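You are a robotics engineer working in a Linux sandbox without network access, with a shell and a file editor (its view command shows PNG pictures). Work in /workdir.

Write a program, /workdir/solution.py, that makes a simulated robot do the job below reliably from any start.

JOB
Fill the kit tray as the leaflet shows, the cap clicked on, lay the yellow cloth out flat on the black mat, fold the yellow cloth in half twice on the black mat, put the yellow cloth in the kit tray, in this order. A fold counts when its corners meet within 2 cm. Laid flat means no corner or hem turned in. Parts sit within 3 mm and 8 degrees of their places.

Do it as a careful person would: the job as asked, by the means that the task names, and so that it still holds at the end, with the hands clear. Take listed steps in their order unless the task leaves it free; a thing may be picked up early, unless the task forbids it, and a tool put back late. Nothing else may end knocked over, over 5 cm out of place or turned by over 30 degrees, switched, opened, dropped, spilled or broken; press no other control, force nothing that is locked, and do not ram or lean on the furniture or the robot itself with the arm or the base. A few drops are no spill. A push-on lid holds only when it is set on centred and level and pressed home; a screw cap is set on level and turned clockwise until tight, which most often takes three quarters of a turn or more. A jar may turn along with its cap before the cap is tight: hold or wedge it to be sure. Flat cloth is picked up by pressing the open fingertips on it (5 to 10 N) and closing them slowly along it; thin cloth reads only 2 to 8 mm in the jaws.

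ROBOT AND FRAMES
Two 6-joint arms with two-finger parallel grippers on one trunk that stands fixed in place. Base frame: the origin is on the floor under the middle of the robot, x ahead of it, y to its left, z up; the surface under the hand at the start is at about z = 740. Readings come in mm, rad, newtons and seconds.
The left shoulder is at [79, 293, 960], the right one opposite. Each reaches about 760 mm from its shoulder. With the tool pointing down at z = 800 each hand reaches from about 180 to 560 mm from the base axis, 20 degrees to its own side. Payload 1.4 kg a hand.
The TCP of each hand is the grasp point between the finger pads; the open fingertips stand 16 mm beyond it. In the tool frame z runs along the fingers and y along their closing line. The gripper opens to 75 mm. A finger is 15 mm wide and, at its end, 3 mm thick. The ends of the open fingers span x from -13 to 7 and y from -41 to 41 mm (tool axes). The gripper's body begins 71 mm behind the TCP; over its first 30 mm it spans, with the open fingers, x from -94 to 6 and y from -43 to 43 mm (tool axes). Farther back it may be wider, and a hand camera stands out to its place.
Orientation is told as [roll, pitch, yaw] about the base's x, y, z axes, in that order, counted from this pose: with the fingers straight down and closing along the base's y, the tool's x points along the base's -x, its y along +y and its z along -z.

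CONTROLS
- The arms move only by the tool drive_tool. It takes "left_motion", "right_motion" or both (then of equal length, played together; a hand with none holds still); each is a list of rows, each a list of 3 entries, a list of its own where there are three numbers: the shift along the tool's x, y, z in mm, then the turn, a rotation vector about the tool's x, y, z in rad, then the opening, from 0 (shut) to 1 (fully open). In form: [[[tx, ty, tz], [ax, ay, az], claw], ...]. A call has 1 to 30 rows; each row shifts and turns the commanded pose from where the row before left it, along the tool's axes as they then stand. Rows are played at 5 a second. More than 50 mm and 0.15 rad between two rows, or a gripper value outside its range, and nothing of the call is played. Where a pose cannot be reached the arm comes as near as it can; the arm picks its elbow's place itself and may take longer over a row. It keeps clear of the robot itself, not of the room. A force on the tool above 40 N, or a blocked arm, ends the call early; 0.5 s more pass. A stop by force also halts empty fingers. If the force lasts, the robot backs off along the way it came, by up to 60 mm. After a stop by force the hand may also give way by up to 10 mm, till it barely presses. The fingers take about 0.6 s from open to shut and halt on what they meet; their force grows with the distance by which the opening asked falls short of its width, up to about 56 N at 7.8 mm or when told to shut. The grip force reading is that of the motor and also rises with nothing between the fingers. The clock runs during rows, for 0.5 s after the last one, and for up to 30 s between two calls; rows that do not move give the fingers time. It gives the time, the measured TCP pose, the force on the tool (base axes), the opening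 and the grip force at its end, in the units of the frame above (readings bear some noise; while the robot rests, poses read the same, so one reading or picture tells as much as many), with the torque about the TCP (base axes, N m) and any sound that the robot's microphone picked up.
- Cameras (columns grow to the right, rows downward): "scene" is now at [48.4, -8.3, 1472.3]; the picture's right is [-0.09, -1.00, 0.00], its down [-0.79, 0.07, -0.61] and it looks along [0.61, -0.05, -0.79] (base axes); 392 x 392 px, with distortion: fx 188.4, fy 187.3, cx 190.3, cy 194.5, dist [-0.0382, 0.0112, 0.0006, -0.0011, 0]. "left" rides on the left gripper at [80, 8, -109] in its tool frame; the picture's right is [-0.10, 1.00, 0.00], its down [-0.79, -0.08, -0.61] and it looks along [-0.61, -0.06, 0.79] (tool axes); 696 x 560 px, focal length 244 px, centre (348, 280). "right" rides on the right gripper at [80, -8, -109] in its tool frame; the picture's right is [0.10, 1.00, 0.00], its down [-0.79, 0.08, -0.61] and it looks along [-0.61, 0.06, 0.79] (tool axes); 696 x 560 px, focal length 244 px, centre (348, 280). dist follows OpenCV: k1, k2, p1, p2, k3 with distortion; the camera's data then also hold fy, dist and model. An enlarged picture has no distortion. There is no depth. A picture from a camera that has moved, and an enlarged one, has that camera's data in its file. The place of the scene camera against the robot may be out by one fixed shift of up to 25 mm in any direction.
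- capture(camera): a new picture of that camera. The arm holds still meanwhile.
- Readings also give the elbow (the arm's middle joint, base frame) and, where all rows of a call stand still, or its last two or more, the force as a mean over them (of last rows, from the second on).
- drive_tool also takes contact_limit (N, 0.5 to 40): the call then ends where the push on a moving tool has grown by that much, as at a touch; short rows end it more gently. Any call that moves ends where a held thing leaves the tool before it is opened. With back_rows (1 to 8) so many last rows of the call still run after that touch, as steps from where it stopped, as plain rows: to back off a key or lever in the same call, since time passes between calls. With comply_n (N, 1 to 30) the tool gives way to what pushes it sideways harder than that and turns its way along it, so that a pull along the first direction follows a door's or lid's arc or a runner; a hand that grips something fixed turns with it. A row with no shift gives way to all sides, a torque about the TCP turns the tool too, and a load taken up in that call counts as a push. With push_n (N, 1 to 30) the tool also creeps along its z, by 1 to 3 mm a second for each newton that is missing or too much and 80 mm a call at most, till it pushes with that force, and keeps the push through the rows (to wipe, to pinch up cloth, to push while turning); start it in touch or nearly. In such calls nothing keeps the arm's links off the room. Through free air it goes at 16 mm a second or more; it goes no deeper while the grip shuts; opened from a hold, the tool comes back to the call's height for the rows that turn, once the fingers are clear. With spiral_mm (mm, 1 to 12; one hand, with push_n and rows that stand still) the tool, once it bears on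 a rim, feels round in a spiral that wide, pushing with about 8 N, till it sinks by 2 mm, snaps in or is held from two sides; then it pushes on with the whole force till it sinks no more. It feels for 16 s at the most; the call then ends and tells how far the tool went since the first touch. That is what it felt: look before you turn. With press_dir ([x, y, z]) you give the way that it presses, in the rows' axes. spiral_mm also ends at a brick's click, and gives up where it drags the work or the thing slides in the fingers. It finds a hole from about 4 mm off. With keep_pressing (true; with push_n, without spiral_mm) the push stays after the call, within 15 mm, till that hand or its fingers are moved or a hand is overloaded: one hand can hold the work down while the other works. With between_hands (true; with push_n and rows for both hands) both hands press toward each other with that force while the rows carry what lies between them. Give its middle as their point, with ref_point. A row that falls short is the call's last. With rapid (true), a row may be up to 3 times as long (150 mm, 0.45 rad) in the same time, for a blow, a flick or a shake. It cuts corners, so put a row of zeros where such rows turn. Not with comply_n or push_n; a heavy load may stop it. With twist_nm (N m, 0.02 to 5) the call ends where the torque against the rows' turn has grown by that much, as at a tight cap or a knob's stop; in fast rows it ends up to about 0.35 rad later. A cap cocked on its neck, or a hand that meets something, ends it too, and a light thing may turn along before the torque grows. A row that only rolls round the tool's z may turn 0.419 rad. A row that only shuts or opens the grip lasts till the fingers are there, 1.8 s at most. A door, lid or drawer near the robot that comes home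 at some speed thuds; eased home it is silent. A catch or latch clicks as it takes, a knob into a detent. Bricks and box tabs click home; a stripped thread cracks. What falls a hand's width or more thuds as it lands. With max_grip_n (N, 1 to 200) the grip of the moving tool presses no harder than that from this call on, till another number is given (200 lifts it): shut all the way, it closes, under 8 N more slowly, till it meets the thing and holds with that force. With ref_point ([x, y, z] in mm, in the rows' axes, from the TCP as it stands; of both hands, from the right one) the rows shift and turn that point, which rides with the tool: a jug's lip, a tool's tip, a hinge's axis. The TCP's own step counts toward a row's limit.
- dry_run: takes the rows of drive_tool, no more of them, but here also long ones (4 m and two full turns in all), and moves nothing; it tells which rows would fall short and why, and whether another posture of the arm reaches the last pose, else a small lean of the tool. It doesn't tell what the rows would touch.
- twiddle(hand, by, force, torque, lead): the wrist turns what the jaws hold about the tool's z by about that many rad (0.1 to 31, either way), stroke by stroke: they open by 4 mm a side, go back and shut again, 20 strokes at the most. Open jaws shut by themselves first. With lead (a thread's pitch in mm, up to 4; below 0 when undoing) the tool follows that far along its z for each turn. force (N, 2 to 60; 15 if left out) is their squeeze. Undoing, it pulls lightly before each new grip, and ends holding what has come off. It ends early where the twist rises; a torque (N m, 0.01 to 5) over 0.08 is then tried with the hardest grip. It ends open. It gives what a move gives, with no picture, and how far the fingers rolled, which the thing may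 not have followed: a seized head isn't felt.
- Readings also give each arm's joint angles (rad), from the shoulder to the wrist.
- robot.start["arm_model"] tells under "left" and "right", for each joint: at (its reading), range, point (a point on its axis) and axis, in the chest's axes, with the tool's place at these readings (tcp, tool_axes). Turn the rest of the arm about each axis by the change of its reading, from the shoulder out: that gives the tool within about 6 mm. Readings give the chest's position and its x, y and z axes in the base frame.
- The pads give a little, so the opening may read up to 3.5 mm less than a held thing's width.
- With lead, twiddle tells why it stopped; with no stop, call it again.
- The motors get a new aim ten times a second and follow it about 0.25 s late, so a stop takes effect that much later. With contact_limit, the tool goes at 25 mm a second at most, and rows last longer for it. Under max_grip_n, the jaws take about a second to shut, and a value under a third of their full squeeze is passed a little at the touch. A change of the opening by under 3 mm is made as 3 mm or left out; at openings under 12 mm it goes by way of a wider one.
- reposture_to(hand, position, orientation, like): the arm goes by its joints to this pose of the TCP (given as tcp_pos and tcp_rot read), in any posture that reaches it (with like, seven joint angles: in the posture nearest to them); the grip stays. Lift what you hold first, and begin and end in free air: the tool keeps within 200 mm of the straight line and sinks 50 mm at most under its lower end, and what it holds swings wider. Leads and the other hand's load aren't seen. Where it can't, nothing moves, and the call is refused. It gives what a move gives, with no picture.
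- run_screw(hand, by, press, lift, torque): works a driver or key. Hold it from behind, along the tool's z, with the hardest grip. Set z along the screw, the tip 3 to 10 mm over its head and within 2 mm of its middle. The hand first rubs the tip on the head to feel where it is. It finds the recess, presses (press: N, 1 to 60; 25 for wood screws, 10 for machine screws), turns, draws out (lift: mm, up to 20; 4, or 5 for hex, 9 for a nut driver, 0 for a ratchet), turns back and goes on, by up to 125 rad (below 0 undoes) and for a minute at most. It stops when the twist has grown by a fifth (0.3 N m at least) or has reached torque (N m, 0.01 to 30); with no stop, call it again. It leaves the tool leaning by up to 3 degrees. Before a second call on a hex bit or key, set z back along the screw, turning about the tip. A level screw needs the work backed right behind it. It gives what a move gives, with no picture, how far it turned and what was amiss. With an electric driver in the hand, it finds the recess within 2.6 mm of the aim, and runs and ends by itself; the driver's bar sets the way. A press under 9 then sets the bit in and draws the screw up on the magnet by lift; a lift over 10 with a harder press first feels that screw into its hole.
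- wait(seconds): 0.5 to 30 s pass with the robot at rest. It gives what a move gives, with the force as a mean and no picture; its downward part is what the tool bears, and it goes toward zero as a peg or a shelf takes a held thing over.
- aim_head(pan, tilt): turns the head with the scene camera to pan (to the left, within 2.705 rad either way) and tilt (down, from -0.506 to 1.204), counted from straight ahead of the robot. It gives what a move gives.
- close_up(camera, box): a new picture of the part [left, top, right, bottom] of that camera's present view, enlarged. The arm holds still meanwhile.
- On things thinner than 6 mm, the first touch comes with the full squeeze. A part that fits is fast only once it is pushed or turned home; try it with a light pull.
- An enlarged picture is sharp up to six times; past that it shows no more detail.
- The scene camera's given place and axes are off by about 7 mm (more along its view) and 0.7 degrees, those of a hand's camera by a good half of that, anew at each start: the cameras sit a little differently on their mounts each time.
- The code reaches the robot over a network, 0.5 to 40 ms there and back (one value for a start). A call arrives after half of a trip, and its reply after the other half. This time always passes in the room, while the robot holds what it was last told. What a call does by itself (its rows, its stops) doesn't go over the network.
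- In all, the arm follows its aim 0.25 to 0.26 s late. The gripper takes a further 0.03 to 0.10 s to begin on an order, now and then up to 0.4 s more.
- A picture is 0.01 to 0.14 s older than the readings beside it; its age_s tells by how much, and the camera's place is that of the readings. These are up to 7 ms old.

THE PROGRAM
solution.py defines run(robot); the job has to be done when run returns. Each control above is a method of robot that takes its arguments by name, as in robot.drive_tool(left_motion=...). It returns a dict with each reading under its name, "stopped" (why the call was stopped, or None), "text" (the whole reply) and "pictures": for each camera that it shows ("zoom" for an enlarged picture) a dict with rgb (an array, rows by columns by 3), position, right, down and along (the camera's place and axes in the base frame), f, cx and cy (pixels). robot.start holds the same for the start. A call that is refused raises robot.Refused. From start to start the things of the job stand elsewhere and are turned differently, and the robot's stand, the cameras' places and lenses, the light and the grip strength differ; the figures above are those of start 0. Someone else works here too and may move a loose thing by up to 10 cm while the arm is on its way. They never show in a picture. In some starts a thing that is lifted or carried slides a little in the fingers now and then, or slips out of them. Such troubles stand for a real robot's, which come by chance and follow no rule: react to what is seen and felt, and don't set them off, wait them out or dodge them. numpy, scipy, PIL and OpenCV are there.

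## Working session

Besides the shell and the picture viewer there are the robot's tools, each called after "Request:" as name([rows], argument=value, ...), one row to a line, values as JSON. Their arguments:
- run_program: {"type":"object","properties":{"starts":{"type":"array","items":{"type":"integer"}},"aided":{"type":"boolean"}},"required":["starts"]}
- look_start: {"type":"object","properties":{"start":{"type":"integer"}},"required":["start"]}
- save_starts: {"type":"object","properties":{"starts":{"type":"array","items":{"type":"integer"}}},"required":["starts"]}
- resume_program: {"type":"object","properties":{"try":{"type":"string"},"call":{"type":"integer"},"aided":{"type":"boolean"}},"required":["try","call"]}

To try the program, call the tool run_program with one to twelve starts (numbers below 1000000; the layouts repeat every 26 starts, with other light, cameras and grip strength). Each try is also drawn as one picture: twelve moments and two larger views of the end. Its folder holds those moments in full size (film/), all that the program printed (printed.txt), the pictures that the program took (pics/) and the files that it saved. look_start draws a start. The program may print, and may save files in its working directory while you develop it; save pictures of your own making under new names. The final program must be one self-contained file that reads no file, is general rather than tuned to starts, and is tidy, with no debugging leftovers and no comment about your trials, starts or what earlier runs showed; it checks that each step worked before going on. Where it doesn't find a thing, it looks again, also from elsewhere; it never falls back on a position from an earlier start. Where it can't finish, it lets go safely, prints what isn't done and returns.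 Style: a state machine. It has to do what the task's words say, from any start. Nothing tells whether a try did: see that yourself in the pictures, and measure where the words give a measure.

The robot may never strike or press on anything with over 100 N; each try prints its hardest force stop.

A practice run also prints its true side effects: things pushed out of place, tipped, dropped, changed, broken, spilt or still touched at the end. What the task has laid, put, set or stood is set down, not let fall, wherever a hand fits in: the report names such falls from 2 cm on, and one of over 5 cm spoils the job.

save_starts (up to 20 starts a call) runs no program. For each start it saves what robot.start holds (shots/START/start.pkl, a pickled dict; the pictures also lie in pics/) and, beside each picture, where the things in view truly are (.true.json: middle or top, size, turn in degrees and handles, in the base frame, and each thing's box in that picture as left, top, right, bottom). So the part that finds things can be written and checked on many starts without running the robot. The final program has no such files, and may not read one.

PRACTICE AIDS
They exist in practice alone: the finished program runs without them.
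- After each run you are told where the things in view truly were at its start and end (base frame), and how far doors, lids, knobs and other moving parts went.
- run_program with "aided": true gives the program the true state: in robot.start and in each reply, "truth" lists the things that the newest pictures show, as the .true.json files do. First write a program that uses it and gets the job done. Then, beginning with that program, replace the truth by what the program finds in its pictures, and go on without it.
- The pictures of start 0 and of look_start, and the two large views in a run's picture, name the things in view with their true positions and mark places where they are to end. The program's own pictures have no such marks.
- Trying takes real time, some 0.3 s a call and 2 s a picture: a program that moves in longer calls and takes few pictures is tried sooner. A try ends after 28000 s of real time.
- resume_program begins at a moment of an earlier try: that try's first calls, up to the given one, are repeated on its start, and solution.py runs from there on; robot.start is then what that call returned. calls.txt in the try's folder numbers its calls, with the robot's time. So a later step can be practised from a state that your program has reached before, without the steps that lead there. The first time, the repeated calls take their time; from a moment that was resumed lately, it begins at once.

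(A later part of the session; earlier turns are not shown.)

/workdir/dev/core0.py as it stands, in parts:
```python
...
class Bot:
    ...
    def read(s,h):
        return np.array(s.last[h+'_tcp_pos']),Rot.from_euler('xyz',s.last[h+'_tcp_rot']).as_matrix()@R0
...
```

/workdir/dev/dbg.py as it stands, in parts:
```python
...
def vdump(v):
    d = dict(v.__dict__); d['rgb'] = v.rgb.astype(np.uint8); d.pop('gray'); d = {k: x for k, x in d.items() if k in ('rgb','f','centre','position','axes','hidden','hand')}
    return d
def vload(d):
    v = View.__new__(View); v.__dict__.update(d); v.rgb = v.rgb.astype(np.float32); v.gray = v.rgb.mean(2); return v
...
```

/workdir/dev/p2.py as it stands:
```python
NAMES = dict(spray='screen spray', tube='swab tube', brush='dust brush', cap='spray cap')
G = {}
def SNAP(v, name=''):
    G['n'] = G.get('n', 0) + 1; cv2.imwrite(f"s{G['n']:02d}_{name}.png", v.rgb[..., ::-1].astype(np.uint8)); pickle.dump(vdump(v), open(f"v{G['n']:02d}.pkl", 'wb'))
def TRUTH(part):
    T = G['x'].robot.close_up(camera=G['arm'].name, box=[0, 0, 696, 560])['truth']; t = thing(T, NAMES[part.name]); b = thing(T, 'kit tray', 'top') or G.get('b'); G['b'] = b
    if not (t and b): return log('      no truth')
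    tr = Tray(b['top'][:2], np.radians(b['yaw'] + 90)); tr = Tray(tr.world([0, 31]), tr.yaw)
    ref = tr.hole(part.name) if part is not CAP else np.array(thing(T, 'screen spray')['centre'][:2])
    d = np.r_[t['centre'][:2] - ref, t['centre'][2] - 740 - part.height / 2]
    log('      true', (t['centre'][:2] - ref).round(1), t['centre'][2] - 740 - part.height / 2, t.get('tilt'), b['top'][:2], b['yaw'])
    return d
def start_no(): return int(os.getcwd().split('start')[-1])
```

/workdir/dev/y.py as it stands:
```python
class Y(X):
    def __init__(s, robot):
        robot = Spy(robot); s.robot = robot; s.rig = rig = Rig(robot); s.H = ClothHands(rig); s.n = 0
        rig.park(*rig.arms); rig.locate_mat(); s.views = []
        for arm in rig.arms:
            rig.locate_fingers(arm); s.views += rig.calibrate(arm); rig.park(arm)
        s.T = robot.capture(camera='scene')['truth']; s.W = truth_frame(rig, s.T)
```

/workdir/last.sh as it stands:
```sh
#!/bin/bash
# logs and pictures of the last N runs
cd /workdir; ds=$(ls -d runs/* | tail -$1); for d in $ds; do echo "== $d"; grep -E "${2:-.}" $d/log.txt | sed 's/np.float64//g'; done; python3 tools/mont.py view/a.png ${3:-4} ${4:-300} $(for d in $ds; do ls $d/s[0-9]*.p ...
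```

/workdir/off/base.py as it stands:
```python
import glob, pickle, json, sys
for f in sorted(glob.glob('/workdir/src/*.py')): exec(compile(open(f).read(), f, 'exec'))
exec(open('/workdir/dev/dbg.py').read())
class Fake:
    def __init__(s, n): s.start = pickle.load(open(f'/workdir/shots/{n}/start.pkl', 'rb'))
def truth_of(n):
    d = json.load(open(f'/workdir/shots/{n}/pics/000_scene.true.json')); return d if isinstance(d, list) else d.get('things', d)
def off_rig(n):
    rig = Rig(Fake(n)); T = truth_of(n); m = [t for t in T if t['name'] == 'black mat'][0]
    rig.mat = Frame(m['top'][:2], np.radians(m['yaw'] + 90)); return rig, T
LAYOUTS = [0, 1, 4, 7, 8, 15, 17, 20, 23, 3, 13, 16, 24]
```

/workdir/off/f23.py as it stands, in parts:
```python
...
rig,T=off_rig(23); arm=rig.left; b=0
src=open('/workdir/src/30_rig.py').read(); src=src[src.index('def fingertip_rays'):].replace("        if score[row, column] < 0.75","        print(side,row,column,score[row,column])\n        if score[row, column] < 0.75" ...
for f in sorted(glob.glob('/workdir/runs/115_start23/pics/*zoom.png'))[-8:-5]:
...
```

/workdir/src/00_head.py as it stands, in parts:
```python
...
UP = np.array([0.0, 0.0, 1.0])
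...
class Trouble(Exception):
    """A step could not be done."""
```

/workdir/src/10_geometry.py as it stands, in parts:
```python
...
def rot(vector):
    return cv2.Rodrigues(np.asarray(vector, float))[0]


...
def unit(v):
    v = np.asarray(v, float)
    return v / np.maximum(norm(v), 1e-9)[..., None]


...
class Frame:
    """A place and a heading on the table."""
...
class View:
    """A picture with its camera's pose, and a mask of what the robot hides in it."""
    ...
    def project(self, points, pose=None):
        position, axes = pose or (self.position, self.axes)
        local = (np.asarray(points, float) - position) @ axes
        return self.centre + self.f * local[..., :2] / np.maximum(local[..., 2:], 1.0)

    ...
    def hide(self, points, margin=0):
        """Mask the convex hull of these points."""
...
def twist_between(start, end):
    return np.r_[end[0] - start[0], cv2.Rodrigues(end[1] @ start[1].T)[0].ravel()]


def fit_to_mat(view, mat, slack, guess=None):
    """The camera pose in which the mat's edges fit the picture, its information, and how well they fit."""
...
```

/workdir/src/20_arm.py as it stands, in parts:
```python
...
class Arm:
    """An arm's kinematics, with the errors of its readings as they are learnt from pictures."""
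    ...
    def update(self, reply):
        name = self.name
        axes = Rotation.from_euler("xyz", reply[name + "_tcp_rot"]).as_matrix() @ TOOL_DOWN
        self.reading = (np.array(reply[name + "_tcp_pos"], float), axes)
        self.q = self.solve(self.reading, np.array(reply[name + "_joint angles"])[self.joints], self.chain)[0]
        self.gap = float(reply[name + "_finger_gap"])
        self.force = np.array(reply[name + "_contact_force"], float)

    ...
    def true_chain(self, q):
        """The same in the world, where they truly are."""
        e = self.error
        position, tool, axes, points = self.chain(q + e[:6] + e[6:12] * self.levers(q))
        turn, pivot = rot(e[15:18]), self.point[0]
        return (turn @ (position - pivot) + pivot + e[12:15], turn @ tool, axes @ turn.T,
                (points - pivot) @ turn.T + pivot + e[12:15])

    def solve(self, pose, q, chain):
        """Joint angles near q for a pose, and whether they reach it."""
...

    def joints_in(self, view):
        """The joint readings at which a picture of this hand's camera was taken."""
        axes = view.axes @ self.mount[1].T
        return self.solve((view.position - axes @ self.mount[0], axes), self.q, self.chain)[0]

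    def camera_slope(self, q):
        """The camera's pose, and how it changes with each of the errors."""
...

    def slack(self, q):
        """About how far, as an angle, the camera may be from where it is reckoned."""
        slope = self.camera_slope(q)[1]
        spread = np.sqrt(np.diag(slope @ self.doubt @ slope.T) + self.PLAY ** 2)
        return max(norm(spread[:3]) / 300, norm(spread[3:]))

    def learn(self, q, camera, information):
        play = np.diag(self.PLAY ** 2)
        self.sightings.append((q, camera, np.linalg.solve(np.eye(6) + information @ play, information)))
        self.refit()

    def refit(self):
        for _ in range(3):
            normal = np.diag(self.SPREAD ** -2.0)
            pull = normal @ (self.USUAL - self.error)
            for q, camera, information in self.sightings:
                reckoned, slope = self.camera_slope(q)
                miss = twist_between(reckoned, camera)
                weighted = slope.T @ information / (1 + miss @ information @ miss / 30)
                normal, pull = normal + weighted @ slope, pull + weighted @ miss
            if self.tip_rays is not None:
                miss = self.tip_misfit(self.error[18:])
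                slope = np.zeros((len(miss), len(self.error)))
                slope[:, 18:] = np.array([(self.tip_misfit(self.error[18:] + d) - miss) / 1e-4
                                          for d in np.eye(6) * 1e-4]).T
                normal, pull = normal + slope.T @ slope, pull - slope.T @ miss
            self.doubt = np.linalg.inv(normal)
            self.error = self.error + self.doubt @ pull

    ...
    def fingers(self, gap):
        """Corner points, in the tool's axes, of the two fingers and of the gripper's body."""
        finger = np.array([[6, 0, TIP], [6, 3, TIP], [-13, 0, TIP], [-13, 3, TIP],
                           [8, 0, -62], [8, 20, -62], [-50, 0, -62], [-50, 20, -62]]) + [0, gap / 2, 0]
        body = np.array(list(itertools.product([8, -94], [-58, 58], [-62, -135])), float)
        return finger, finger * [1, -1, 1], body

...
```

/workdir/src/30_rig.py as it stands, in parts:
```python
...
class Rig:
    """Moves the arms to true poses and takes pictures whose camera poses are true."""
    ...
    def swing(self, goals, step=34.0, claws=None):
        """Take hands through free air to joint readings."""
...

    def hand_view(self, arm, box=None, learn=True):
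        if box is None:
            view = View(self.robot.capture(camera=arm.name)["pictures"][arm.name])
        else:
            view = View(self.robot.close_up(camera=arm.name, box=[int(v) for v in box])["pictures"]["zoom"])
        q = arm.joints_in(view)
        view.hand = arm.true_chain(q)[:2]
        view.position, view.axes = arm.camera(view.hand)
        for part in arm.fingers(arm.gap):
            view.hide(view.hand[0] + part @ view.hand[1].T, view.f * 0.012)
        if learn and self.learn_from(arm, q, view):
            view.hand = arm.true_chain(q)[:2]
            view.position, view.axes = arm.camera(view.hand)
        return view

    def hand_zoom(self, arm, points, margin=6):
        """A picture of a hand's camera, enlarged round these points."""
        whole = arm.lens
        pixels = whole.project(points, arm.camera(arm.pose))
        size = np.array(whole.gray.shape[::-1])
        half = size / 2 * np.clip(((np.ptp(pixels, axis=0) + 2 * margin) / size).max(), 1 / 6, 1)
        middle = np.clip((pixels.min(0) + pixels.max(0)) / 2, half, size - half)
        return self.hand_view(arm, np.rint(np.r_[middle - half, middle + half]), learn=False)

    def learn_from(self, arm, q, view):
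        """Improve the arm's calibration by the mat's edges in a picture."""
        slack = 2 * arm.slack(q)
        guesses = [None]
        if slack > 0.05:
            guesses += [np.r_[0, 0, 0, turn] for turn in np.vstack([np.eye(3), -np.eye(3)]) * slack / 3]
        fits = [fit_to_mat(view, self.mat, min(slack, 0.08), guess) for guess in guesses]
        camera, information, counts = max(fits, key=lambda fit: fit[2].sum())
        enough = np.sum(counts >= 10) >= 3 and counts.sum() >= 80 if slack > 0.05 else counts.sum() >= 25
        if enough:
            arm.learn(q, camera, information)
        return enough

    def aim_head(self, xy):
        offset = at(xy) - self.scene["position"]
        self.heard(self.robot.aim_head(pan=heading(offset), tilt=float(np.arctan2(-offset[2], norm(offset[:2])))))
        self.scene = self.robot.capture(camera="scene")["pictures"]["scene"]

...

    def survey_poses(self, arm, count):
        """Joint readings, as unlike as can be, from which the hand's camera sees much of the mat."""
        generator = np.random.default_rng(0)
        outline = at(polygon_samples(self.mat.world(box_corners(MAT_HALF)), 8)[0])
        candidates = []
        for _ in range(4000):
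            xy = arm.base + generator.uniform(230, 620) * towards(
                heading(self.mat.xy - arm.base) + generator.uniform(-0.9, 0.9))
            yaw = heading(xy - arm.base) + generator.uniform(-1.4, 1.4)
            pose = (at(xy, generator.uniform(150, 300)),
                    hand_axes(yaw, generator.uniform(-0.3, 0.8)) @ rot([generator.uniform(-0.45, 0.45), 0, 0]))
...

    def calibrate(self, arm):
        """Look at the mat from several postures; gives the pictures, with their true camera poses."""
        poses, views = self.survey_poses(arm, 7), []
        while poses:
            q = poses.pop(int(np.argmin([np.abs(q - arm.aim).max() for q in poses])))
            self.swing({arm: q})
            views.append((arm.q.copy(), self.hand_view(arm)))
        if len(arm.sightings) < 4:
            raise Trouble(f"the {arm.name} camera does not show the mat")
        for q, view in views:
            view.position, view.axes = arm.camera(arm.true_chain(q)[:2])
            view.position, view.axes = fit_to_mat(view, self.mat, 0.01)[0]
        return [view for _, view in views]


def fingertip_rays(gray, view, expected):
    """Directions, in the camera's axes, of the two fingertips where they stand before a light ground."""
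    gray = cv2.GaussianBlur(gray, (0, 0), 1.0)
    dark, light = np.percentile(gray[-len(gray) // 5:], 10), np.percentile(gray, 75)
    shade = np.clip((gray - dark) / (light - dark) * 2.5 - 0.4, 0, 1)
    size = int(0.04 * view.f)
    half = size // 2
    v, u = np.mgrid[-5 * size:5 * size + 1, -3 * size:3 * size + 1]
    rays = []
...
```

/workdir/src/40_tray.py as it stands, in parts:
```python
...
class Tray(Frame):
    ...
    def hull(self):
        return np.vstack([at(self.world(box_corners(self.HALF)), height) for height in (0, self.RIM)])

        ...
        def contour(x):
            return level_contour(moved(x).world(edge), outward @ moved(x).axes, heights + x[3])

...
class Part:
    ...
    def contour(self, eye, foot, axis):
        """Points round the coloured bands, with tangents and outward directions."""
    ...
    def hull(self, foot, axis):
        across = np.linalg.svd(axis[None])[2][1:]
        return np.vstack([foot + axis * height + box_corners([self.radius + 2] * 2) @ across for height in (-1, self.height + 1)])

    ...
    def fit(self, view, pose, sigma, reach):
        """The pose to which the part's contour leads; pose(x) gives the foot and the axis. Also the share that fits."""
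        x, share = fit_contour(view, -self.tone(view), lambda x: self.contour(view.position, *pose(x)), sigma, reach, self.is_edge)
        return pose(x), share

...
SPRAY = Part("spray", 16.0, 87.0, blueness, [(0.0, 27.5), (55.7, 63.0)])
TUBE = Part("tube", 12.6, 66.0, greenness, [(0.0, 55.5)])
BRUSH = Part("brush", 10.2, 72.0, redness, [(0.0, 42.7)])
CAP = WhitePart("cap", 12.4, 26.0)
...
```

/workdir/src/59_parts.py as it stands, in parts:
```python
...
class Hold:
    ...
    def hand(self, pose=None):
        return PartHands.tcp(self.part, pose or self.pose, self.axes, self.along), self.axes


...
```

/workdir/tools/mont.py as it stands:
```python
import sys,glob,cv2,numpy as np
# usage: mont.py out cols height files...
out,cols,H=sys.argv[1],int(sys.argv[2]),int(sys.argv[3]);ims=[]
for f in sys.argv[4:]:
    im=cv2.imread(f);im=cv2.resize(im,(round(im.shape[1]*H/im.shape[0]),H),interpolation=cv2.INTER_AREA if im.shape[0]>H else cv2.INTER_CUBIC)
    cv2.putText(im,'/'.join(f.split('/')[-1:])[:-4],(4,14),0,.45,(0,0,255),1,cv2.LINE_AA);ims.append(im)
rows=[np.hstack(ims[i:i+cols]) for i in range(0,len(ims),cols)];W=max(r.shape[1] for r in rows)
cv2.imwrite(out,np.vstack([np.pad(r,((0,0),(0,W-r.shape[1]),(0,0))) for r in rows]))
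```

View /workdir/view/a.png

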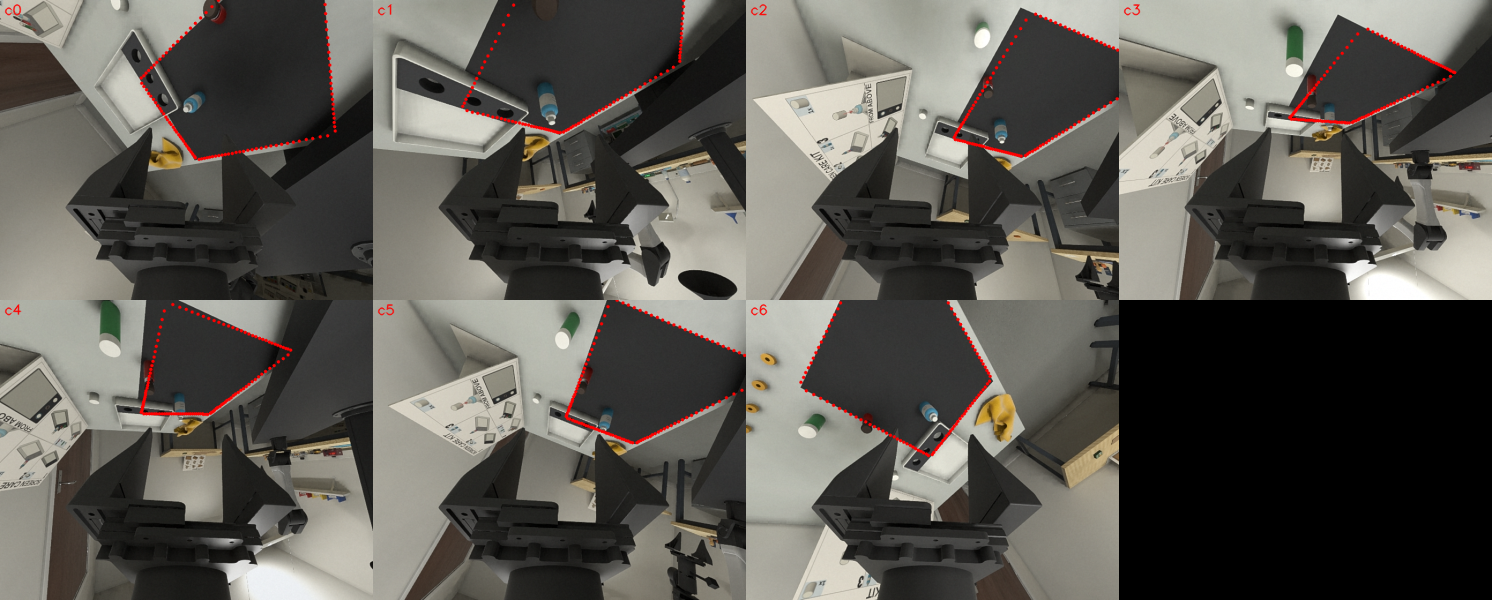

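```bash
cd /workdir && python3 - <<'E'
import re
p='src/20_arm.py'; s=open(p).read()
old=s[s.index("    def learn(self, q, camera, information):"):s.index("            if self.tip_rays is not None:")]
new='''    def note(self, q, camera, information):
        play = np.diag(self.PLAY ** 2)
        self.sightings.append((q, camera, np.linalg.solve(np.eye(6) + information @ play, information)))

    def agreeing(self):
        """How many of the sightings the calibration explains."""
        misses = [(twist_between(self.camera_slope(q)[0], camera), information) for q, camera, information in self.sightings]
        return sum(miss @ information @ miss < 60 for miss, information in misses)

    def refit(self):
        """Fit the errors to the sightings; those that disagree with the rest count less and less."""
        for tolerance in (1e5, 1e4, 1e3, 300, 100, 30, 30):
            normal = np.diag(self.SPREAD ** -2.0)
            pull = normal @ (self.USUAL - self.error)
            for q, camera, information in self.sightings:
                reckoned, slope = self.camera_slope(q)
                miss = twist_between(reckoned, camera)
                weighted = slope.T @ information / (1 + miss @ information @ miss / tolerance) ** 2
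                normal, pull = normal + weighted @ slope, pull + weighted @ miss
'''
s=s.replace(old,new); open(p,'w').write(s)
p='src/30_rig.py'; s=open(p).read()
old=s[s.index("    def hand_view(self, arm, box=None, learn=True):"):s.index("    def hand_zoom(")]
new='''    def hand_view(self, arm, box=None):
        if box is None:
            view = View(self.robot.capture(camera=arm.name)["pictures"][arm.name])
        else:
            view = View(self.robot.close_up(camera=arm.name, box=[int(v) for v in box])["pictures"]["zoom"])
        view.q = arm.joints_in(view)
        arm.place(view)
        for part in arm.fingers(arm.gap):
            view.hide(view.hand[0] + part @ view.hand[1].T, view.f * 0.012)
        return view

'''
s=s.replace(old,new)
s=s.replace(", learn=False)", ")")
old=s[s.index("    def learn_from(self, arm, q, view):"):s.index("    def aim_head(")]
new='''    def learn_from(self, arm, views, slack):
        """Fit the arm's calibration anew to the mat's edges in these pictures."""
        turns = np.vstack([np.zeros(3), np.eye(3), -np.eye(3)]) * slack
        arm.sightings = []
        for view in views:
            arm.place(view)
            fits = [fit_to_mat(view, self.mat, slack, np.r_[0, 0, 0, turn]) for turn in turns]
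            camera, information, counts = max(fits, key=lambda fit: fit[2].sum())
            if np.sum(counts >= 10) >= 3 and counts.sum() >= 70:
                arm.note(view.q, camera, information)
        arm.refit()

'''
s=s.replace(old,new)
old=s[s.index("    def calibrate(self, arm):"):s.index("def fingertip_rays")]
new='''    def calibrate(self, arm):
        """Look at the mat from several postures until they agree on the arm's errors."""
        views = []
        for seed in range(3):
            poses = self.survey_poses(arm, 7, seed)
            while poses:
                self.swing({arm: poses.pop(int(np.argmin([np.abs(q - arm.aim).max() for q in poses])))})
                views.append(self.hand_view(arm))
            for slack in (0.08, 0.05, 0.015):
                self.learn_from(arm, views, slack)
            if arm.agreeing() >= 6:
                return views
        raise Trouble(f"the {arm.name} camera does not show the mat")


'''
s=s.replace(old,new)
s=s.replace("def survey_poses(self, arm, count):","def survey_poses(self, arm, count, seed):").replace("np.random.default_rng(0)","np.random.default_rng(seed)")
open(p,'w').write(s)
p='src/20_arm.py'; s=open(p).read()
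s=s.replace('''    def joints_in(self, view):''','''    def place(self, view):
        """Give a picture of this hand's camera its true pose, and the hand's."""
        view.hand = self.true_chain(view.q)[:2]
        view.position, view.axes = self.camera(view.hand)

    def joints_in(self, view):''')
old=s[s.index("    def slack(self, q):"):s.index("    def note(")]
s=s.replace(old,'')
open(p,'w').write(s)
E
grep -n "learn=\|\.slack(" src/* dev/* | cut -c1-120
sed -i 's/, learn=False)/)/g' src/*.py dev/*.py
sed -i "s/'axes','hidden','hand')/'axes','hidden','hand','q')/" dev/dbg.py
cat > off/cal3.py <<'E'
exec(open('/workdir/off/base.py').read())
rng = np.random.default_rng(0)
for f in sorted(glob.glob('/workdir/runs/115*/state.pkl')):
    d = pickle.load(open(f, 'rb')); rig = Rig.__new__(Rig); rig.mat = Frame(*d['mat'])
    for k in (0, 1):
        arm = Arm.__new__(Arm); arm.__dict__.update(d['arms'][k]); V = list(map(vload, d['views'][7 * k:7 * k + 7])); e0 = arm.error.copy()
        for v, s in zip(V, arm.sightings): v.q = s[0]
        out = []
        for trial in range(4):
            arm.error = Arm.USUAL.copy(); arm.sightings = []; arm.refit(); t0 = time.time()
            if trial: arm.error[:18] += rng.normal(size=18) * Arm.SPREAD[:18] * .8
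            ag = []
            for slack in (0.08, 0.05, 0.015): rig.learn_from(arm, V, slack); ag.append(int(arm.agreeing()))
            out.append((ag, arm.error[12:15].round().astype(int).tolist()))
        print(f.split('/')[-2], arm.name, e0[12:15].round(), out, round(time.time() - t0, 1))
E
python3 off/cal3.py
```

```text
src/59_parts.py:90:                or self.bench.spot(part, self.rig.hand_view(arm, learn=False), hold.pose[0]))
src/60_cloth_moves.py:156:            view = self.rig.hand_view(arm, learn=False)
dev/c0.py:18:        v = s.rig.hand_view(arm, learn=False); s.n += 1; cv2.imwrite(f's{s.n:02d}_{name}.png', v.rgb[..., :
dev/c6.py:5:    v = rig.hand_view(a, box or [198, 60, 498, 300], learn=False); x.n += 1
dev/p5.py:9:    v = rig.hand_view(arm, learn=False); log(B.spot(CAP, v, a.pose[0]), CAP.find(v, lambda xy: norm(xy - a.p
115_start14 left [-1. 22.  2.] [([7, 7, 7], [-1, 22, 2]), ([6, 7, 7], [-1, 22, 2]), ([7, 7, 7], [-1, 22, 2]), ([7, 7, 7], [-1, 22, 2])] 0.7
115_start14 right [-1. 18. -3.] [([7, 7, 7], [-1, 18, -3]), ([7, 7, 7], [-1, 18, -3]), ([7, 7, 7], [-1, 18, -3]), ([7, 7, 7], [-1, 18, -3])] 0.7
115_start17 left [-8. 10.  1.] [([7, 7, 7], [-8, 10, 1]), ([7, 7, 7], [-8, 10, 1]), ([7, 7, 7], [-8, 10, 1]), ([7, 7, 7], [-8, 10, 1])] 0.7
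115_start17 right [-3.  7.  1.] [([7, 7, 7], [-3, 7, 1]), ([7, 7, 7], [-3, 7, 1]), ([7, 7, 7], [-3, 7, 1]), ([7, 7, 7], [-3, 7, 1])] 0.7
115_start20 left [ -5. -13.   1.] [([6, 5, 6], [-4, -13, 2]), ([1, 2, 5], [-5, -10, 0]), ([5, 5, 6], [-4, -13, 2]), ([4, 5, 6], [-4, -13, 2])] 0.7
115_start20 right [-16. -15.   2.] [([7, 7, 7], [-16, -15, 1]), ([5, 7, 7], [-16, -15, 1]), ([6, 7, 7], [-16, -15, 1]), ([5, 7, 7], [-16, -15, 1])] 0.7
115_start25 left [27.  5. -1.] [([7, 7, 7], [27, 5, -1]), ([7, 7, 7], [27, 5, -1]), ([7, 7, 7], [27, 5, -1]), ([7, 7, 7], [27, 5, -1])] 0.7
115_start25 right [ 53. -30.   3.] [([5, 7, 7], [40, 1, 0]), ([6, 7, 7], [40, 1, 0]), ([5, 7, 7], [40, 1, 0]), ([1, 4, 7], [40, 0, 0])] 0.7
115_start3 left [ 2. 21.  1.] [([6, 7, 7], [2, 21, 1]), ([6, 6, 7], [2, 21, 1]), ([7, 6, 7], [2, 21, 1]), ([4, 7, 7], [2, 21, 1])] 0.7
115_start3 right [13. 13. -1.] [([7, 7, 7], [13, 13, -1]), ([7, 7, 7], [13, 13, -1]), ([7, 7, 7], [13, 13, -1]), ([7, 7, 7], [13, 13, -1])] 0.7
```

```bash
cd /workdir && sed -i 's/for slack in (0.08, 0.05, 0.015):/for slack in (0.08, 0.05, 0.02, 0.01):/' src/30_rig.py; for n in 17 14; do echo == $n; sed 's/np.float64//g' runs/122_start$n/log.txt | cut -c1-130 | head -150; done
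```

```text
== 17
True True [] 1
spray direct left 0.6 tilt 0.7 [548. 639. 744.] cpu 0.0
   sight spray [-3.3 -0.7 -0.4]
   gap 30.8 miss [ 1.2 -0.5  0.5]
   hole [-2.2  6. ] -1.8 0.52
   in hand [-1.  -0.3  0.2] [ 0.  -1.4 -0. ] 0.77
      true [ 1. -4.] 43.5 1 [495.0, 504.0] -90.0
   seen [ 1.3 -5.3 17.5] [-0.2 -1. ] by touch  ray [ 0.34  0.73 -0.59]
   above [ 1.5 -2.2  9.1] [0. 0. 0.]
   entering [  1.4  -0.4 -12.7] [2.2 0.  1.3]
   in [  0.9  -0.4 -22.8] [-3.1 -1.4  2. ]
      true [1. 1.] 4.5 2 [495.0, 504.0] -90.0
  done True
      true [0. 0.] 3.5 0 [495.0, 504.0] -90.0
tube direct left 0.48 tilt 0.4 [435. 638. 744.] cpu 0.0
   sight tube [-1.5 -4.5 -0. ]
   gap 25.0 miss [ 2.  -0.8  1.6]
   hole [-4.1  8.8] -4.6 0.81
   in hand [ 0.8 -0.3 -2.1] [ 0.1 -3.  -0. ] 0.96
      true [ 2.5 -5. ] 47.0 1 [495.0, 504.0] -90.0
   seen [ 4.8 -8.6 23.9] [-1.1 -3.1] by touch  ray [ 0.2   0.62 -0.76]
   above [2.3 1.4 9.8] [0. 0. 0.]
   entering [2.9 2.2 3.3] [4.1 1.2 7.8]
   hole [-4.   8.1] -5.0 0.84
   in hand [ 0.5  0.  -1.7] [ 0.1 -0.8 -0. ] 0.94
      true [0.5 7. ] 27.0 2 [495.0, 504.0] -90.0
   seen [1.6 1.9 5. ] [-0.8 -1.3] by touch [2.9 5.6 0. ] ray [ 0.2   0.58 -0.79]
   above [1.4 0.1 8.5] [0. 0. 0.]
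   entering [  1.7  -0.5 -10.8] [-2.9 -3.1  1.7]
   in [  2.2  -0.5 -20.6] [1.5 0.3 3.5]
      true [-0.5  3. ] 5.0 4 [495.0, 504.0] -90.0
  done True
      true [-0.5  1. ] 4.0 0 [495.0, 504.0] -90.0
brush direct left 0.53 tilt 0.5 [490. 638. 744.] cpu 0.0
   sight brush [-0.2  0.2 -0.2]
   gap 19.5 miss [ 2.8 -0.6  2.2]
   hole [-2.1  5.3] -2.1 0.78
   in hand [ 0.3 -0.3  3.1] [ 0.2  0.8 -0.1] 0.62
      true [-4. -4.] 44.0 1 [495.0, 504.0] -90.0
   seen [ 1.  -4.1 13.9] [0.6 0.6] by touch  ray [ 0.65  0.27 -0.71]
   above [-0.2 -0.2  5.2] [0. 0. 0.]
   entering [ 5.   2.4 -5.5] [-2.3 -1.   1.7]
   hole [-2.6  5.2] -3.0 0.76
   in hand [ 0.5 -0.7 -2.8] [ 0.2 -1.8 -0.1] 0.72
      true [-1.  1.] 24.0 2 [495.0, 504.0] -90.0
   seen [ 3.1  1.1 -3. ] [-2.9 -1.2] by touch [ 0.  -0.2  0. ] ray [ 0.68  0.28 -0.68]
   above [-0.4  0.5  8.3] [0. 0. 0.]
   entering [5.4 4.8 2.4] [0.2 1.  5.2]
   hole [-4.5  1.6] -2.4 0.61
   in hand [-0.4  0.2  1.2] [ 0.  -1.5 -0. ] 0.85
      true [6. 9.] 27.0 1 [492.0, 503.0] -90.0
   seen [7.6 8.9 1.1] [-2.8 -1.7] by touch [8.6 9.3 0. ] ray [ 0.66  0.28 -0.7 ]
   above [-4.2 -0.6  7.2] [-2.8 -2.8  0. ]
   entering [-2.7  0.2 -0.2] [2.6 1.9 7.4]
   hole [-4.3  1.6] -2.5 0.89
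   in hand [ 0.2 -0.1 -0.9] [ 0.1  0.2 -0.1] 0.83
      true [-5.  1.] 27.0 3 [492.0, 503.0] -90.0
   seen [-4.1 -0.1  0.6] [-0.2 -0.1] by touch [-3.6  0.1  0. ] ray [ 0.63  0.26 -0.73]
   above [-2.8 -0.9  7.1] [-0.81 -2.87  0.  ]
   entering [ 2.5  1.1 -1. ] [1.  0.9 3.3]
   hole [-4.7  1.6] -2.2 0.7
   in hand [ 0.6  0.2 -1.1] [-0.1  0.3  0. ] 0.87
      true [0. 2.] 26.0 2 [492.0, 503.0] -90.0
   seen [ 1.3  0.7 -0.5] [-0.7 -0.4] by touch [0.8 0.5 0. ] ray [ 0.64  0.26 -0.73]
   above [-2.6 -2.7  4.3] [-1.79 -3.31  0.  ]
   entering [ 4.4  1.8 -0.6] [4.6 4.3 4.3]
   hole [-5.8  1.5] -2.6 0.57
   in hand [ 6.2 -0.2 -3.8] [0.1 6.1 0. ] 0.87
      true [3.1 2.1] 25.0 8 [491.0, 502.0] -89.0
   seen [-1.5 -1.4 -0.1] [3.7 1.8] by touch [-1.6 -1.4  0. ] ray [ 0.63  0.25 -0.74]
   above [-1.8 -1.4  6.6] [-1.09 -2.21  0.  ]
   entering [1.4 1.4 0.6] [-2.5 -2.9  4. ]
   hole [-8.2  1.7] -2.6 0.54
   in hand [ 0.1 -0.1 -0.4] [ 0.1 -0.4 -0.1] 0.87
      true [3.1 2.1] 27.0 3 [491.0, 501.0] -89.0
   seen [2.7 0.9 1. ] [-1.6 -0.7] by touch [ 3.7  1.4 -0. ] ray [ 0.69  0.29 -0.66]
   above [-4.8 -3.   5.3] [-3.89 -3.21  0.  ]
   entering [-0.1  0.3 -0.3] [-6.7 -5.9  5.6]
   hole [-7.9  1.7] -3.1 0.63
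   in hand [ 1.1 -0.1 -1.2] [ 0.3  1.6 -0.1] 0.75
      true [-2.9  2.1] 27.0 4 [491.0, 501.0] -89.0
   seen [-2.6 -0.   0.4] [-0.1  0.3] by touch [-2.2  0.1  0. ] ray [ 0.69  0.28 -0.67]
   above [-1.9 -1.3  9.6] [-2.91 -2.97  0.  ]
   entering [1.  0.7 0.2] [-4.6 -3.3  4.7]
  done False
      true [-1.9  2.1] 27.0 4 [491.0, 501.0] -89.0
== 14
True True [] 1
spray relay right inf tilt 0.5 [460. -12. 740.] cpu 1.1
   sight spray [0.7 0.1 0.1]
   gap 30.9 miss [-1.1 -0.4 -3.6]
   in hand [-1.2  0.2 -1.7] [-0.1 -1.4  0.1] 0.78
  done True
      true [-137. -311.] 0.5 0 [545.0, 154.0] -90.0
spray direct left 0.51 tilt 0.5 [596. 300. 744.] cpu 0.0
   sight spray [-0.3 -3.3  0. ]
   gap 30.7 miss [ 2.5 -1.9  1.7]
   hole [2.2 6.3] -1.8 0.66
   in hand [-0.8 -0.3 -1.9] [ 0.2 -1.2 -0.1] 0.79
      true [-3. -5.] 44.5 0 [545.0, 154.0] -90.0
   seen [-3.  -6.6 18.1] [-0.6 -1.1] by touch  ray [ 0.42  0.54 -0.73]
   above [ 0.6 -1.3  8.4] [0. 0. 0.]
   entering [  0.1  -1.1 -12.1] [0.1 0.  1.1]
   in [  0.4  -1.1 -22.2] [ 6.9 -0.2  2.5]
      true [1. 2.] 4.5 1 [545.0, 154.0] -90.0
  done True
      true [0. 1.] 3.5 0 [545.0, 154.0] -90.0
tube direct left 0.74 tilt 0.8 [484. 299. 744.] cpu 0.0
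   sight tube [-1.8 -1.5  0.5]
   gap 24.8 miss [ 0.5 -1.4  2.4]
   hole [2.1 7.8] -2.6 0.86
   in hand [-1.  -0.4 -1.5] [ 0.1 -5.9 -0.1] 0.71
      true [-2.5 -6. ] 43.0 1 [545.0, 154.0] -90.0
   seen [ -1.9 -10.2  18.9] [-3.6 -4.6] by touch  ray [ 0.53  0.68 -0.52]
   above [ 0.5 -0.3  7.6] [0. 0. 0.]
   entering [2.4 0.9 1.8] [-2.1 -1.5  9. ]
   hole [3.9 8.2] -3.8 0.86
   in hand [-0.2  0.  -0.7] [ 0.2 -1.5 -0.2] 0.69
      true [1.5 5. ] 27.0 5 [547.0, 155.0] -90.0
   seen [ 0.1 -0.2  3.5] [-1.6 -1.7] by touch [3.1 3.5 0. ] ray [ 0.5   0.63 -0.59]
   above [ 1.  -0.6  8. ] [0. 0. 0.]
   entering [  0.8  -0.3 -12.1] [ 0.2 -0.6  1.4]
   in [  1.3  -0.4 -16.4] [-2.7 -0.6  8.2]
      true [1.5 4. ] 9.0 7 [547.0, 155.0] -90.0
  done True
      true [-0.5  2. ] 4.0 0 [547.0, 155.0] -90.0
brush direct left 1.46 tilt 1.0 [538. 300. 744.] cpu 0.0
   sight brush [-0.1 -7.2 -0.3]
CRASH pick
    rig.line(arm, (position, axes), step=7)
    ~~~~~~~~^^^^^^^^^^^^^^^^^^^^^^^^^^^^^^^
  File "solution.py", line 657, in line
    return self.move({arm: poses}, step, None if claw is None else {arm: claw}, **options)
           ~~~~~~~~~^^^^^^^^^^^^^^^^^^^^^^^^^^^^^^^^^^^^^^^^^^^^^^^^^^^^^^^^^^^^^^^^^^^^^^
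  File "solution.py", line 654, in move
    return self.play({arm: self.joint_path(arm, poses[arm]) for arm in goals}, claws, **options)
                           ~~~~~~~~~~~~~~~^^^^^^^^^^^^^^^^^
  File "solution.py", line 639, in joint_path
    raise Trouble(f"the {arm.name} hand cannot reach {np.round(pose[0])}")
<run_path>.Trouble: the left hand cannot reach [ 584. -158.  785.]
```

```bash
cd /workdir && cat > off/cal4.py <<'E'
exec(open('/workdir/off/base.py').read())
f = '/workdir/runs/115_start25/state.pkl'
d = pickle.load(open(f, 'rb')); rig = Rig.__new__(Rig); rig.mat = Frame(*d['mat'])
arm = Arm.__new__(Arm); arm.__dict__.update(d['arms'][1]); V = list(map(vload, d['views'][7:]))
for v, s in zip(V, arm.sightings): v.q = s[0]
arm.error = Arm.USUAL.copy(); arm.sightings = []; arm.refit()
for slack in (0.08, 0.05, 0.02, 0.01): rig.learn_from(arm, V, slack)
print(arm.agreeing(), arm.error); d['arms'][1] = arm.__dict__; pickle.dump(d, open(f, 'wb'))
E
python3 off/cal4.py; sed -i 's/TUBE = Part("tube", 12.6/TUBE = Part("tube", 13.0/' src/40_tray.py; ./b.sh dev/dbg.py dev/c0.py dev/y.py dev/p2.py dev/p4.py
```

```text
7 [ 0.01 -0.   -0.    0.05  0.01  0.01  0.    0.02  0.03  0.12  0.13  0.   39.72  0.59  0.23 -0.   -0.01  0.01 -8.88 -0.03  9.31  0.01 -0.    0.  ]
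```

Request:
resume_program(try="122_start25", call=123, aided=true)

```text
start 25: the program ran to its end; ended at 187 s after 48 calls; force stops 0; side effects: none; picture: runs/126_start25/film.png
truly, at the start (base frame, mm): screen spray middle [405.0, -93.0, 784.0], turned -49.0 degrees; dust brush middle [409.0, -242.0, 776.0], turned 34.0 degrees; swab tube middle [396.0, -345.0, 773.0], turned 160.0 degrees; spray cap middle [625.0, -222.0, 753.0], turned -60.0 degrees; yellow cloth middle [490.0, 186.0, 756.0], its own corners [[579.0, 260.0, 742.0], [522.0, 176.0, 741.0], [499.0, 85.0, 741.0], [429.0, 244.0, 710.0]], 32% lying open; black mat top [344.0, -111.0, 740.0], turned -135.0 degrees; kit tray top [620.0, -12.0, 744.0], turned 46.0 degrees; face plate middle [258.0, -499.0, 755.0], turned -135.0 degrees; panel rest middle [258.0, -499.0, 746.0], turned -135.0 degrees; thumb nut middle [320.0, -397.0, 745.0], turned -135.0 degrees; thumb nut middle [356.0, -434.0, 745.0], turned -135.0 degrees; thumb nut middle [283.0, -361.0, 745.0], turned -135.0 degrees; thumb nut middle [393.0, -471.0, 745.0], turned -135.0 degrees; encoder knob middle [332.0, -615.0, 747.0], turned -135.0 degrees; terminal case middle [134.0, -622.0, 766.0], turned -135.0 degrees; kit tray middle [599.0, -35.0, 755.0], turned 46.0 degrees
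truly, at the end (base frame, mm): screen spray middle [496.0, -65.0, 787.0], turned -27.0 degrees; dust brush middle [539.0, -105.0, 780.0], turned 14.0 degrees; swab tube middle [578.0, -144.0, 777.0], turned -152.0 degrees; spray cap middle [496.0, -65.0, 823.0], turned -85.0 degrees; yellow cloth middle [490.0, 186.0, 756.0], its own corners [[579.0, 260.0, 742.0], [522.0, 176.0, 741.0], [499.0, 85.0, 741.0], [429.0, 244.0, 710.0]], 32% lying open; black mat top [344.0, -111.0, 740.0], turned -135.0 degrees; kit tray top [621.0, -15.0, 744.0], turned 46.0 degrees; kit tray middle [600.0, -38.0, 755.0], turned 46.0 degrees; care kit leaflet middle [798.0, -288.0, 873.0], turned -139.0 degrees
```

```bash
cd /workdir && ./last.sh 1 . 4 330; grep -v "close_up\|capture" runs/126_start25/spy.txt | tail -12 | cut -c1-330
```

```text
== runs/126_start25
True True
True []
0.5521223571738862 right 0.4999999999999999
   sight cap [ 0.4 -2.9 -0.1]
   gap 23.8 miss [2.1 0.9 2.8]
True
      true [ 125. -158.] 13.0 2 [620.0, -12.0] 46.0
      true [-3.  5.] 96.0 2 [620.0, -12.0] 46.0
      true [-3.  4.] 88.0 2 [620.0, -12.0] 46.0
      true [0. 0.] 83.0 1 [620.0, -12.0] 46.0
4 [1.  0.9 8.2] [-0.5  0.4  2.1] 23.8
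      true [1. 0.] 78.0 1 [620.0, -12.0] 46.0
-4 [1.5 1.3 0.8] [0.5 0.9 2.9] 23.8
      true [1. 0.] 71.0 1 [620.0, -12.0] 46.0
-12 [ 2.7  1.9 -0.7] [1.8 2.5 5.9] 23.8
      true [1. 0.] 70.0 1 [620.0, -12.0] 46.0
-20 [ 3.3  2.2 -1.5] [-0.9  1.6  9.7] 23.8
      true [0. 0.] 70.0 1 [620.0, -12.0] 46.0
-30 [ 7.9  3.3 -2.5] [-2.2 -0.4 11.7] 23.8
      true [1. 0.] 70.0 2 [624.0, -11.0] 46.0
      true [1. 0.] 70.0 2 [624.0, -11.0] 46.0
[22.5  8.7 -5.1] [-3.6 -1.5 17.1] 23.8
      true [ 1. -1.] 70.0 3 [638.0, -8.0] 45.0
      true [0. 0.] 70.0 0 [621.0, -15.0] 46.0
20 167.4 drive_tool {'right_motion': 3}  right joints allow a turn about the tool's z of: [1.222, -2.967] [[494.2, -51.3, 860.0], 23.8, [3.8, 3.6, -0.1]]
23 168.7 drive_tool {'right_motion': 4}  right joints allow a turn about the tool's z of: [1.222, -2.967] [[497.0, -54.8, 854.2], 23.8, [0.8, 2.8, 1.3]]
26 169.5 reposture_to {'hand': 'left', 'position': [149.20012618808693, 500.59997478508035, 1007.1000910378972], 'orientation': [9.792859858581693e-07, -0.08899979861850049, 1.1500001861292664], 'like': [-1.1527568561971815, -0.10828386699898354, 0.0, 1.8085164845576185, 1.3524693032801516, 1.5705458243965391, -0.002809784580125
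27 174.9 drive_tool {'left_motion': 24}  left joints allow a turn about the tool's z of: [2.094, -2.094] [[370.1, 25.2, 919.5], 75.0, [-1.1, 1.3, 0.5]]
30 176.2 drive_tool {'right_motion': 4}  right joints allow a turn about the tool's z of: [1.222, -1.571] [[497.9, -54.7, 849.4], 23.8, [-0.5, 0.4, 2.1]]
32 177.4 drive_tool {'right_motion': 3}  right joints allow a turn about the tool's z of: [1.222, -1.571] [[498.4, -54.3, 842.0], 23.8, [0.5, 0.9, 2.9]]
34 178.5 drive_tool {'right_motion': 3}  right joints allow a turn about the tool's z of: [1.222, -1.396] | heard: snap [[499.5, -53.7, 840.6], 23.8, [1.8, 2.5, 5.9]]
36 179.7 drive_tool {'right_motion': 3}  right joints allow a turn about the tool's z of: [1.222, -1.396] [[500.0, -53.4, 839.9], 23.8, [-0.9, 1.6, 9.7]]
38 181.0 drive_tool {'right_motion': 4}  right joints allow a turn about the tool's z of: [1.222, -1.396] [[504.0, -52.5, 839.3], 23.8, [-2.2, -0.4, 11.7]]
42 183.6 drive_tool {'right_motion': 10, 'push_n': 20}  right joints allow a turn about the tool's z of: [1.222, -1.396] [[517.0, -47.7, 837.8], 23.8, [-3.6, -1.5, 17.1]]
45 185.1 drive_tool {'right_motion': 4, 'max_grip_n': 200}  right joints allow a turn about the tool's z of: [1.222, -1.396] [[501.7, -54.2, 790.3], 44.9, [1.6, 0.6, 4.2]]
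46 186.8 drive_tool {'right_motion': 6}  right joints allow a turn about the tool's z of: [1.047, -0.698] [[461.1, -47.1, 835.3], 44.8, [4.7, 2.3, -1.3]]
```

View /workdir/view/a.png

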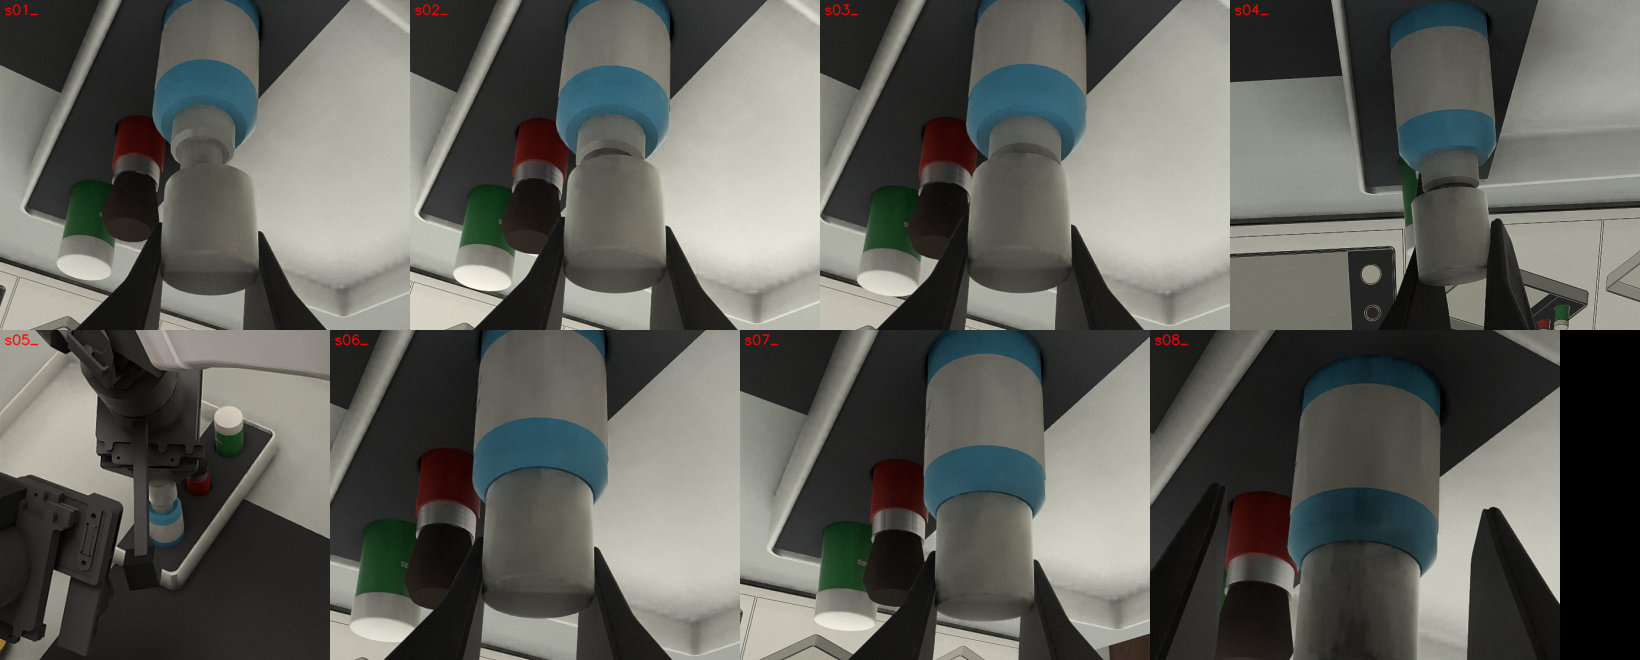

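```bash
cd /workdir && cat off/ov.py; cat > off/cap1.py <<'E'
exec(open('/workdir/off/base.py').read())
true = {1: (-3, 5, 96), 2: (-3, 4, 88), 3: (0, 0, 83), 6: (1, 0, 70), 7: (1, -1, 70)}
for r_s, r_c in ((16, 12.4), (16.3, 12.4), (16.3, 12.6)):
  SPRAY.radius, CAP.radius = r_s, r_c
  for k in (1, 2, 3, 6, 7):
    v = vload(pickle.load(open(f'/workdir/runs/126_start25/v{k:02d}.pkl', 'rb'))); hp, hR = v.hand
    c0 = hp - UP * 22
    (cf, ca), cs = CAP.fit(v, lambda x: (c0 + x[:3], rot([x[3], x[4], 0]) @ UP), [5, 5, 5, .03, .03], 6)
    (cf, ca), cs = CAP.fit(v, lambda x: (cf + x[:3], rot([x[3], x[4], 0]) @ ca), [5, 5, 5, .03, .03], 2)
    im = v.rgb[..., ::-1].astype(np.uint8).copy()
    v.hide(CAP.hull(cf, ca))
    s0 = cf - np.array(true[k]) + [0, 0, 3.5]
    (sf, sa), ss = SPRAY.fit(v, lambda x: (s0 + x[:3], rot([x[3], x[4], 0]) @ UP), [5, 5, 5, .03, .03], 5)
    d = cf - (sf + sa * 66.5) + [0, 0, 70]
    print(k, 'cap in hand', ((cf - hp) @ hR).round(1), np.degrees(ca[:2]).round(1), round(cs, 2), 'spray', sf.round(1), np.degrees(sa[:2]).round(1), round(ss, 2), 'err', (d - true[k]).round(1), 'ray', unit(cf - v.position))
    for P, pose in ((CAP, (cf, ca)), (SPRAY, (sf, sa))):
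        for p in v.project(P.contour(v.position, *pose)[0]): cv2.circle(im, tuple(np.clip(p, -999, 999).round().astype(int).tolist()), 2, (0, 0, 255), -1)
    if r_s == 16: cv2.imwrite(f'/workdir/view/c{k}.png', im)
E
python3 off/cap1.py; python3 tools/mont.py view/a.png 3 520 view/c[136].png
```

```text
exec(open('/workdir/off/base.py').read())
def draw(im, v, pts, k, col):
    for p in v.project(pts): cv2.circle(im, tuple(np.rint((p + .5) * k * 16 - 8).astype(int)), 20, col, -1, cv2.LINE_AA, 4)
def tray_pts(t, v, dz):
    edge, _ = polygon_samples([0, 90] + box_corners([90, 30]), 24, 0.02)
    for x, r in Tray.HOLES.values(): edge = np.vstack([edge, [x, 90] + r * towards(np.arange(24) * np.pi / 12)])
    return at(t.world(edge), Tray.FOAM + dz)
if __name__ == '__main__':
    ims = []
    for f, P, p0, t0 in (('v02', SPRAY, [599, 305, 780], [545, 210]), ('v03', SPRAY, [599, 305, 772], [545, 210])):
        v = vload(pickle.load(open(f'/workdir/runs/118_start14/{f}.pkl', 'rb'))); k = 3
        pose, sh = P.fit(v, lambda x: (np.array(p0) + x[:3], rot(np.r_[x[3:], 0]) @ UP), [6, 6, 6, .1, .1], 6); print(pose, sh)
        v.hide(P.hull(*pose)); t, dz, sh = Tray([543, 214], 0).fitted(v, 8, 3); print(t.hole('spray'), dz, sh, v.f, v.position)
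        im = cv2.resize((v.rgb[..., ::-1] / 255) ** .6 * 255, None, fx=k, fy=k, interpolation=cv2.INTER_CUBIC).clip(0, 255).astype(np.uint8)
        draw(im, v, tray_pts(t, v, dz), k, (0, 255, 255)); draw(im, v, P.contour(v.position, *pose)[0], k, (0, 0, 255)); ims.append(im[:1000, 700:2000])
    cv2.imwrite('/workdir/view/a.png', ims[1])
1 cap in hand [16.7 -1.3  6.2] [ 2.1 -1.2] 0.29 spray [519.  -54.8 748.6] [-2.6  0.5] 0.73 err [-7.8  0.6  8.4] ray [ 0.8  -0.19 -0.57]
2 cap in hand [18.  -2.3  4.1] [ 2.5 -0. ] 0.46 spray [519.4 -56.4 748.5] [-2.5  0.6] 0.72 err [-9.3 -0.3  9.3] ray [ 0.8  -0.2  -0.57]
3 cap in hand [19.6 -2.8  2.2] [ 2.2 -0.3] 0.56 spray [517.8 -56.2 746.6] [-0.7  0.1] 0.71 err [-12.3   0.7  11. ] ray [ 0.8  -0.2  -0.57]
6 cap in hand [23.2 -1.4 -2.2] [ 1.2 -0.5] 0.5 spray [523.6 -53.6 746.2] [-2.1  0.7] 0.84 err [-14.9   3.2   9.8] ray [ 0.82 -0.18 -0.54]
7 cap in hand [19.3 -2.8  9.4] [-0.6  0.6] 0.7 spray [535.6 -47.9 744.8] [-2.2  0.1] 0.72 err [-4.1  0.3  0.2] ray [ 0.84 -0.18 -0.5 ]
1 cap in hand [16.7 -1.3  6.2] [ 2.1 -1.2] 0.29 spray [520.5 -55.3 747.1] [-2.5  0.6] 0.75 err [-9.4  1.  10. ] ray [ 0.8  -0.19 -0.57]
2 cap in hand [18.  -2.3  4.1] [ 2.5 -0. ] 0.46 spray [521.1 -56.9 747.1] [-2.6  0.6] 0.74 err [-10.8   0.1  10.7] ray [ 0.8  -0.2  -0.57]
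3 cap in hand [19.6 -2.8  2.2] [ 2.2 -0.3] 0.56 spray [520.1 -56.7 745.7] [-1.6  0.4] 0.75 err [-13.5   1.   12. ] ray [ 0.8  -0.2  -0.57]
6 cap in hand [23.2 -1.4 -2.2] [ 1.2 -0.5] 0.5 spray [525.2 -54.  745. ] [-2.1  0.7] 0.88 err [-16.5   3.6  11. ] ray [ 0.82 -0.18 -0.54]
7 cap in hand [19.3 -2.8  9.4] [-0.6  0.6] 0.7 spray [537.2 -48.2 743.1] [-1.6  0. ] 0.78 err [-6.4  0.7  1.9] ray [ 0.84 -0.18 -0.5 ]
1 cap in hand [18.8 -3.1  3.5] [ 2.5 -0.8] 0.56 spray [520.3 -55.2 747.5] [-2.6  0.6] 0.75 err [-12.6   0.1  11. ] ray [ 0.79 -0.21 -0.57]
2 cap in hand [17.3 -2.2  4.9] [ 2.5 -0.4] 0.52 spray [521.2 -56.9 746.9] [-2.6  0.6] 0.74 err [-10.   -0.   10.5] ray [ 0.8  -0.2  -0.56]
3 cap in hand [18.6 -2.9  3.1] [ 1.3 -0.8] 0.68 spray [520.3 -56.7 745.6] [-1.7  0.4] 0.78 err [-12.3   0.6  11.8] ray [ 0.8  -0.2  -0.56]
6 cap in hand [21.  -3.5  0.9] [ 0.6 -0.1] 0.6 spray [525.4 -54.  744.6] [-2.   0.6] 0.83 err [-14.2   0.7   9.9] ray [ 0.82 -0.2  -0.54]
7 cap in hand [18.6 -2.7 11.2] [0.5 0.9] 0.68 spray [537.3 -48.2 743. ] [-1.5  0. ] 0.76 err [-4.9  0.4  0.9] ray [ 0.84 -0.18 -0.5 ]
```

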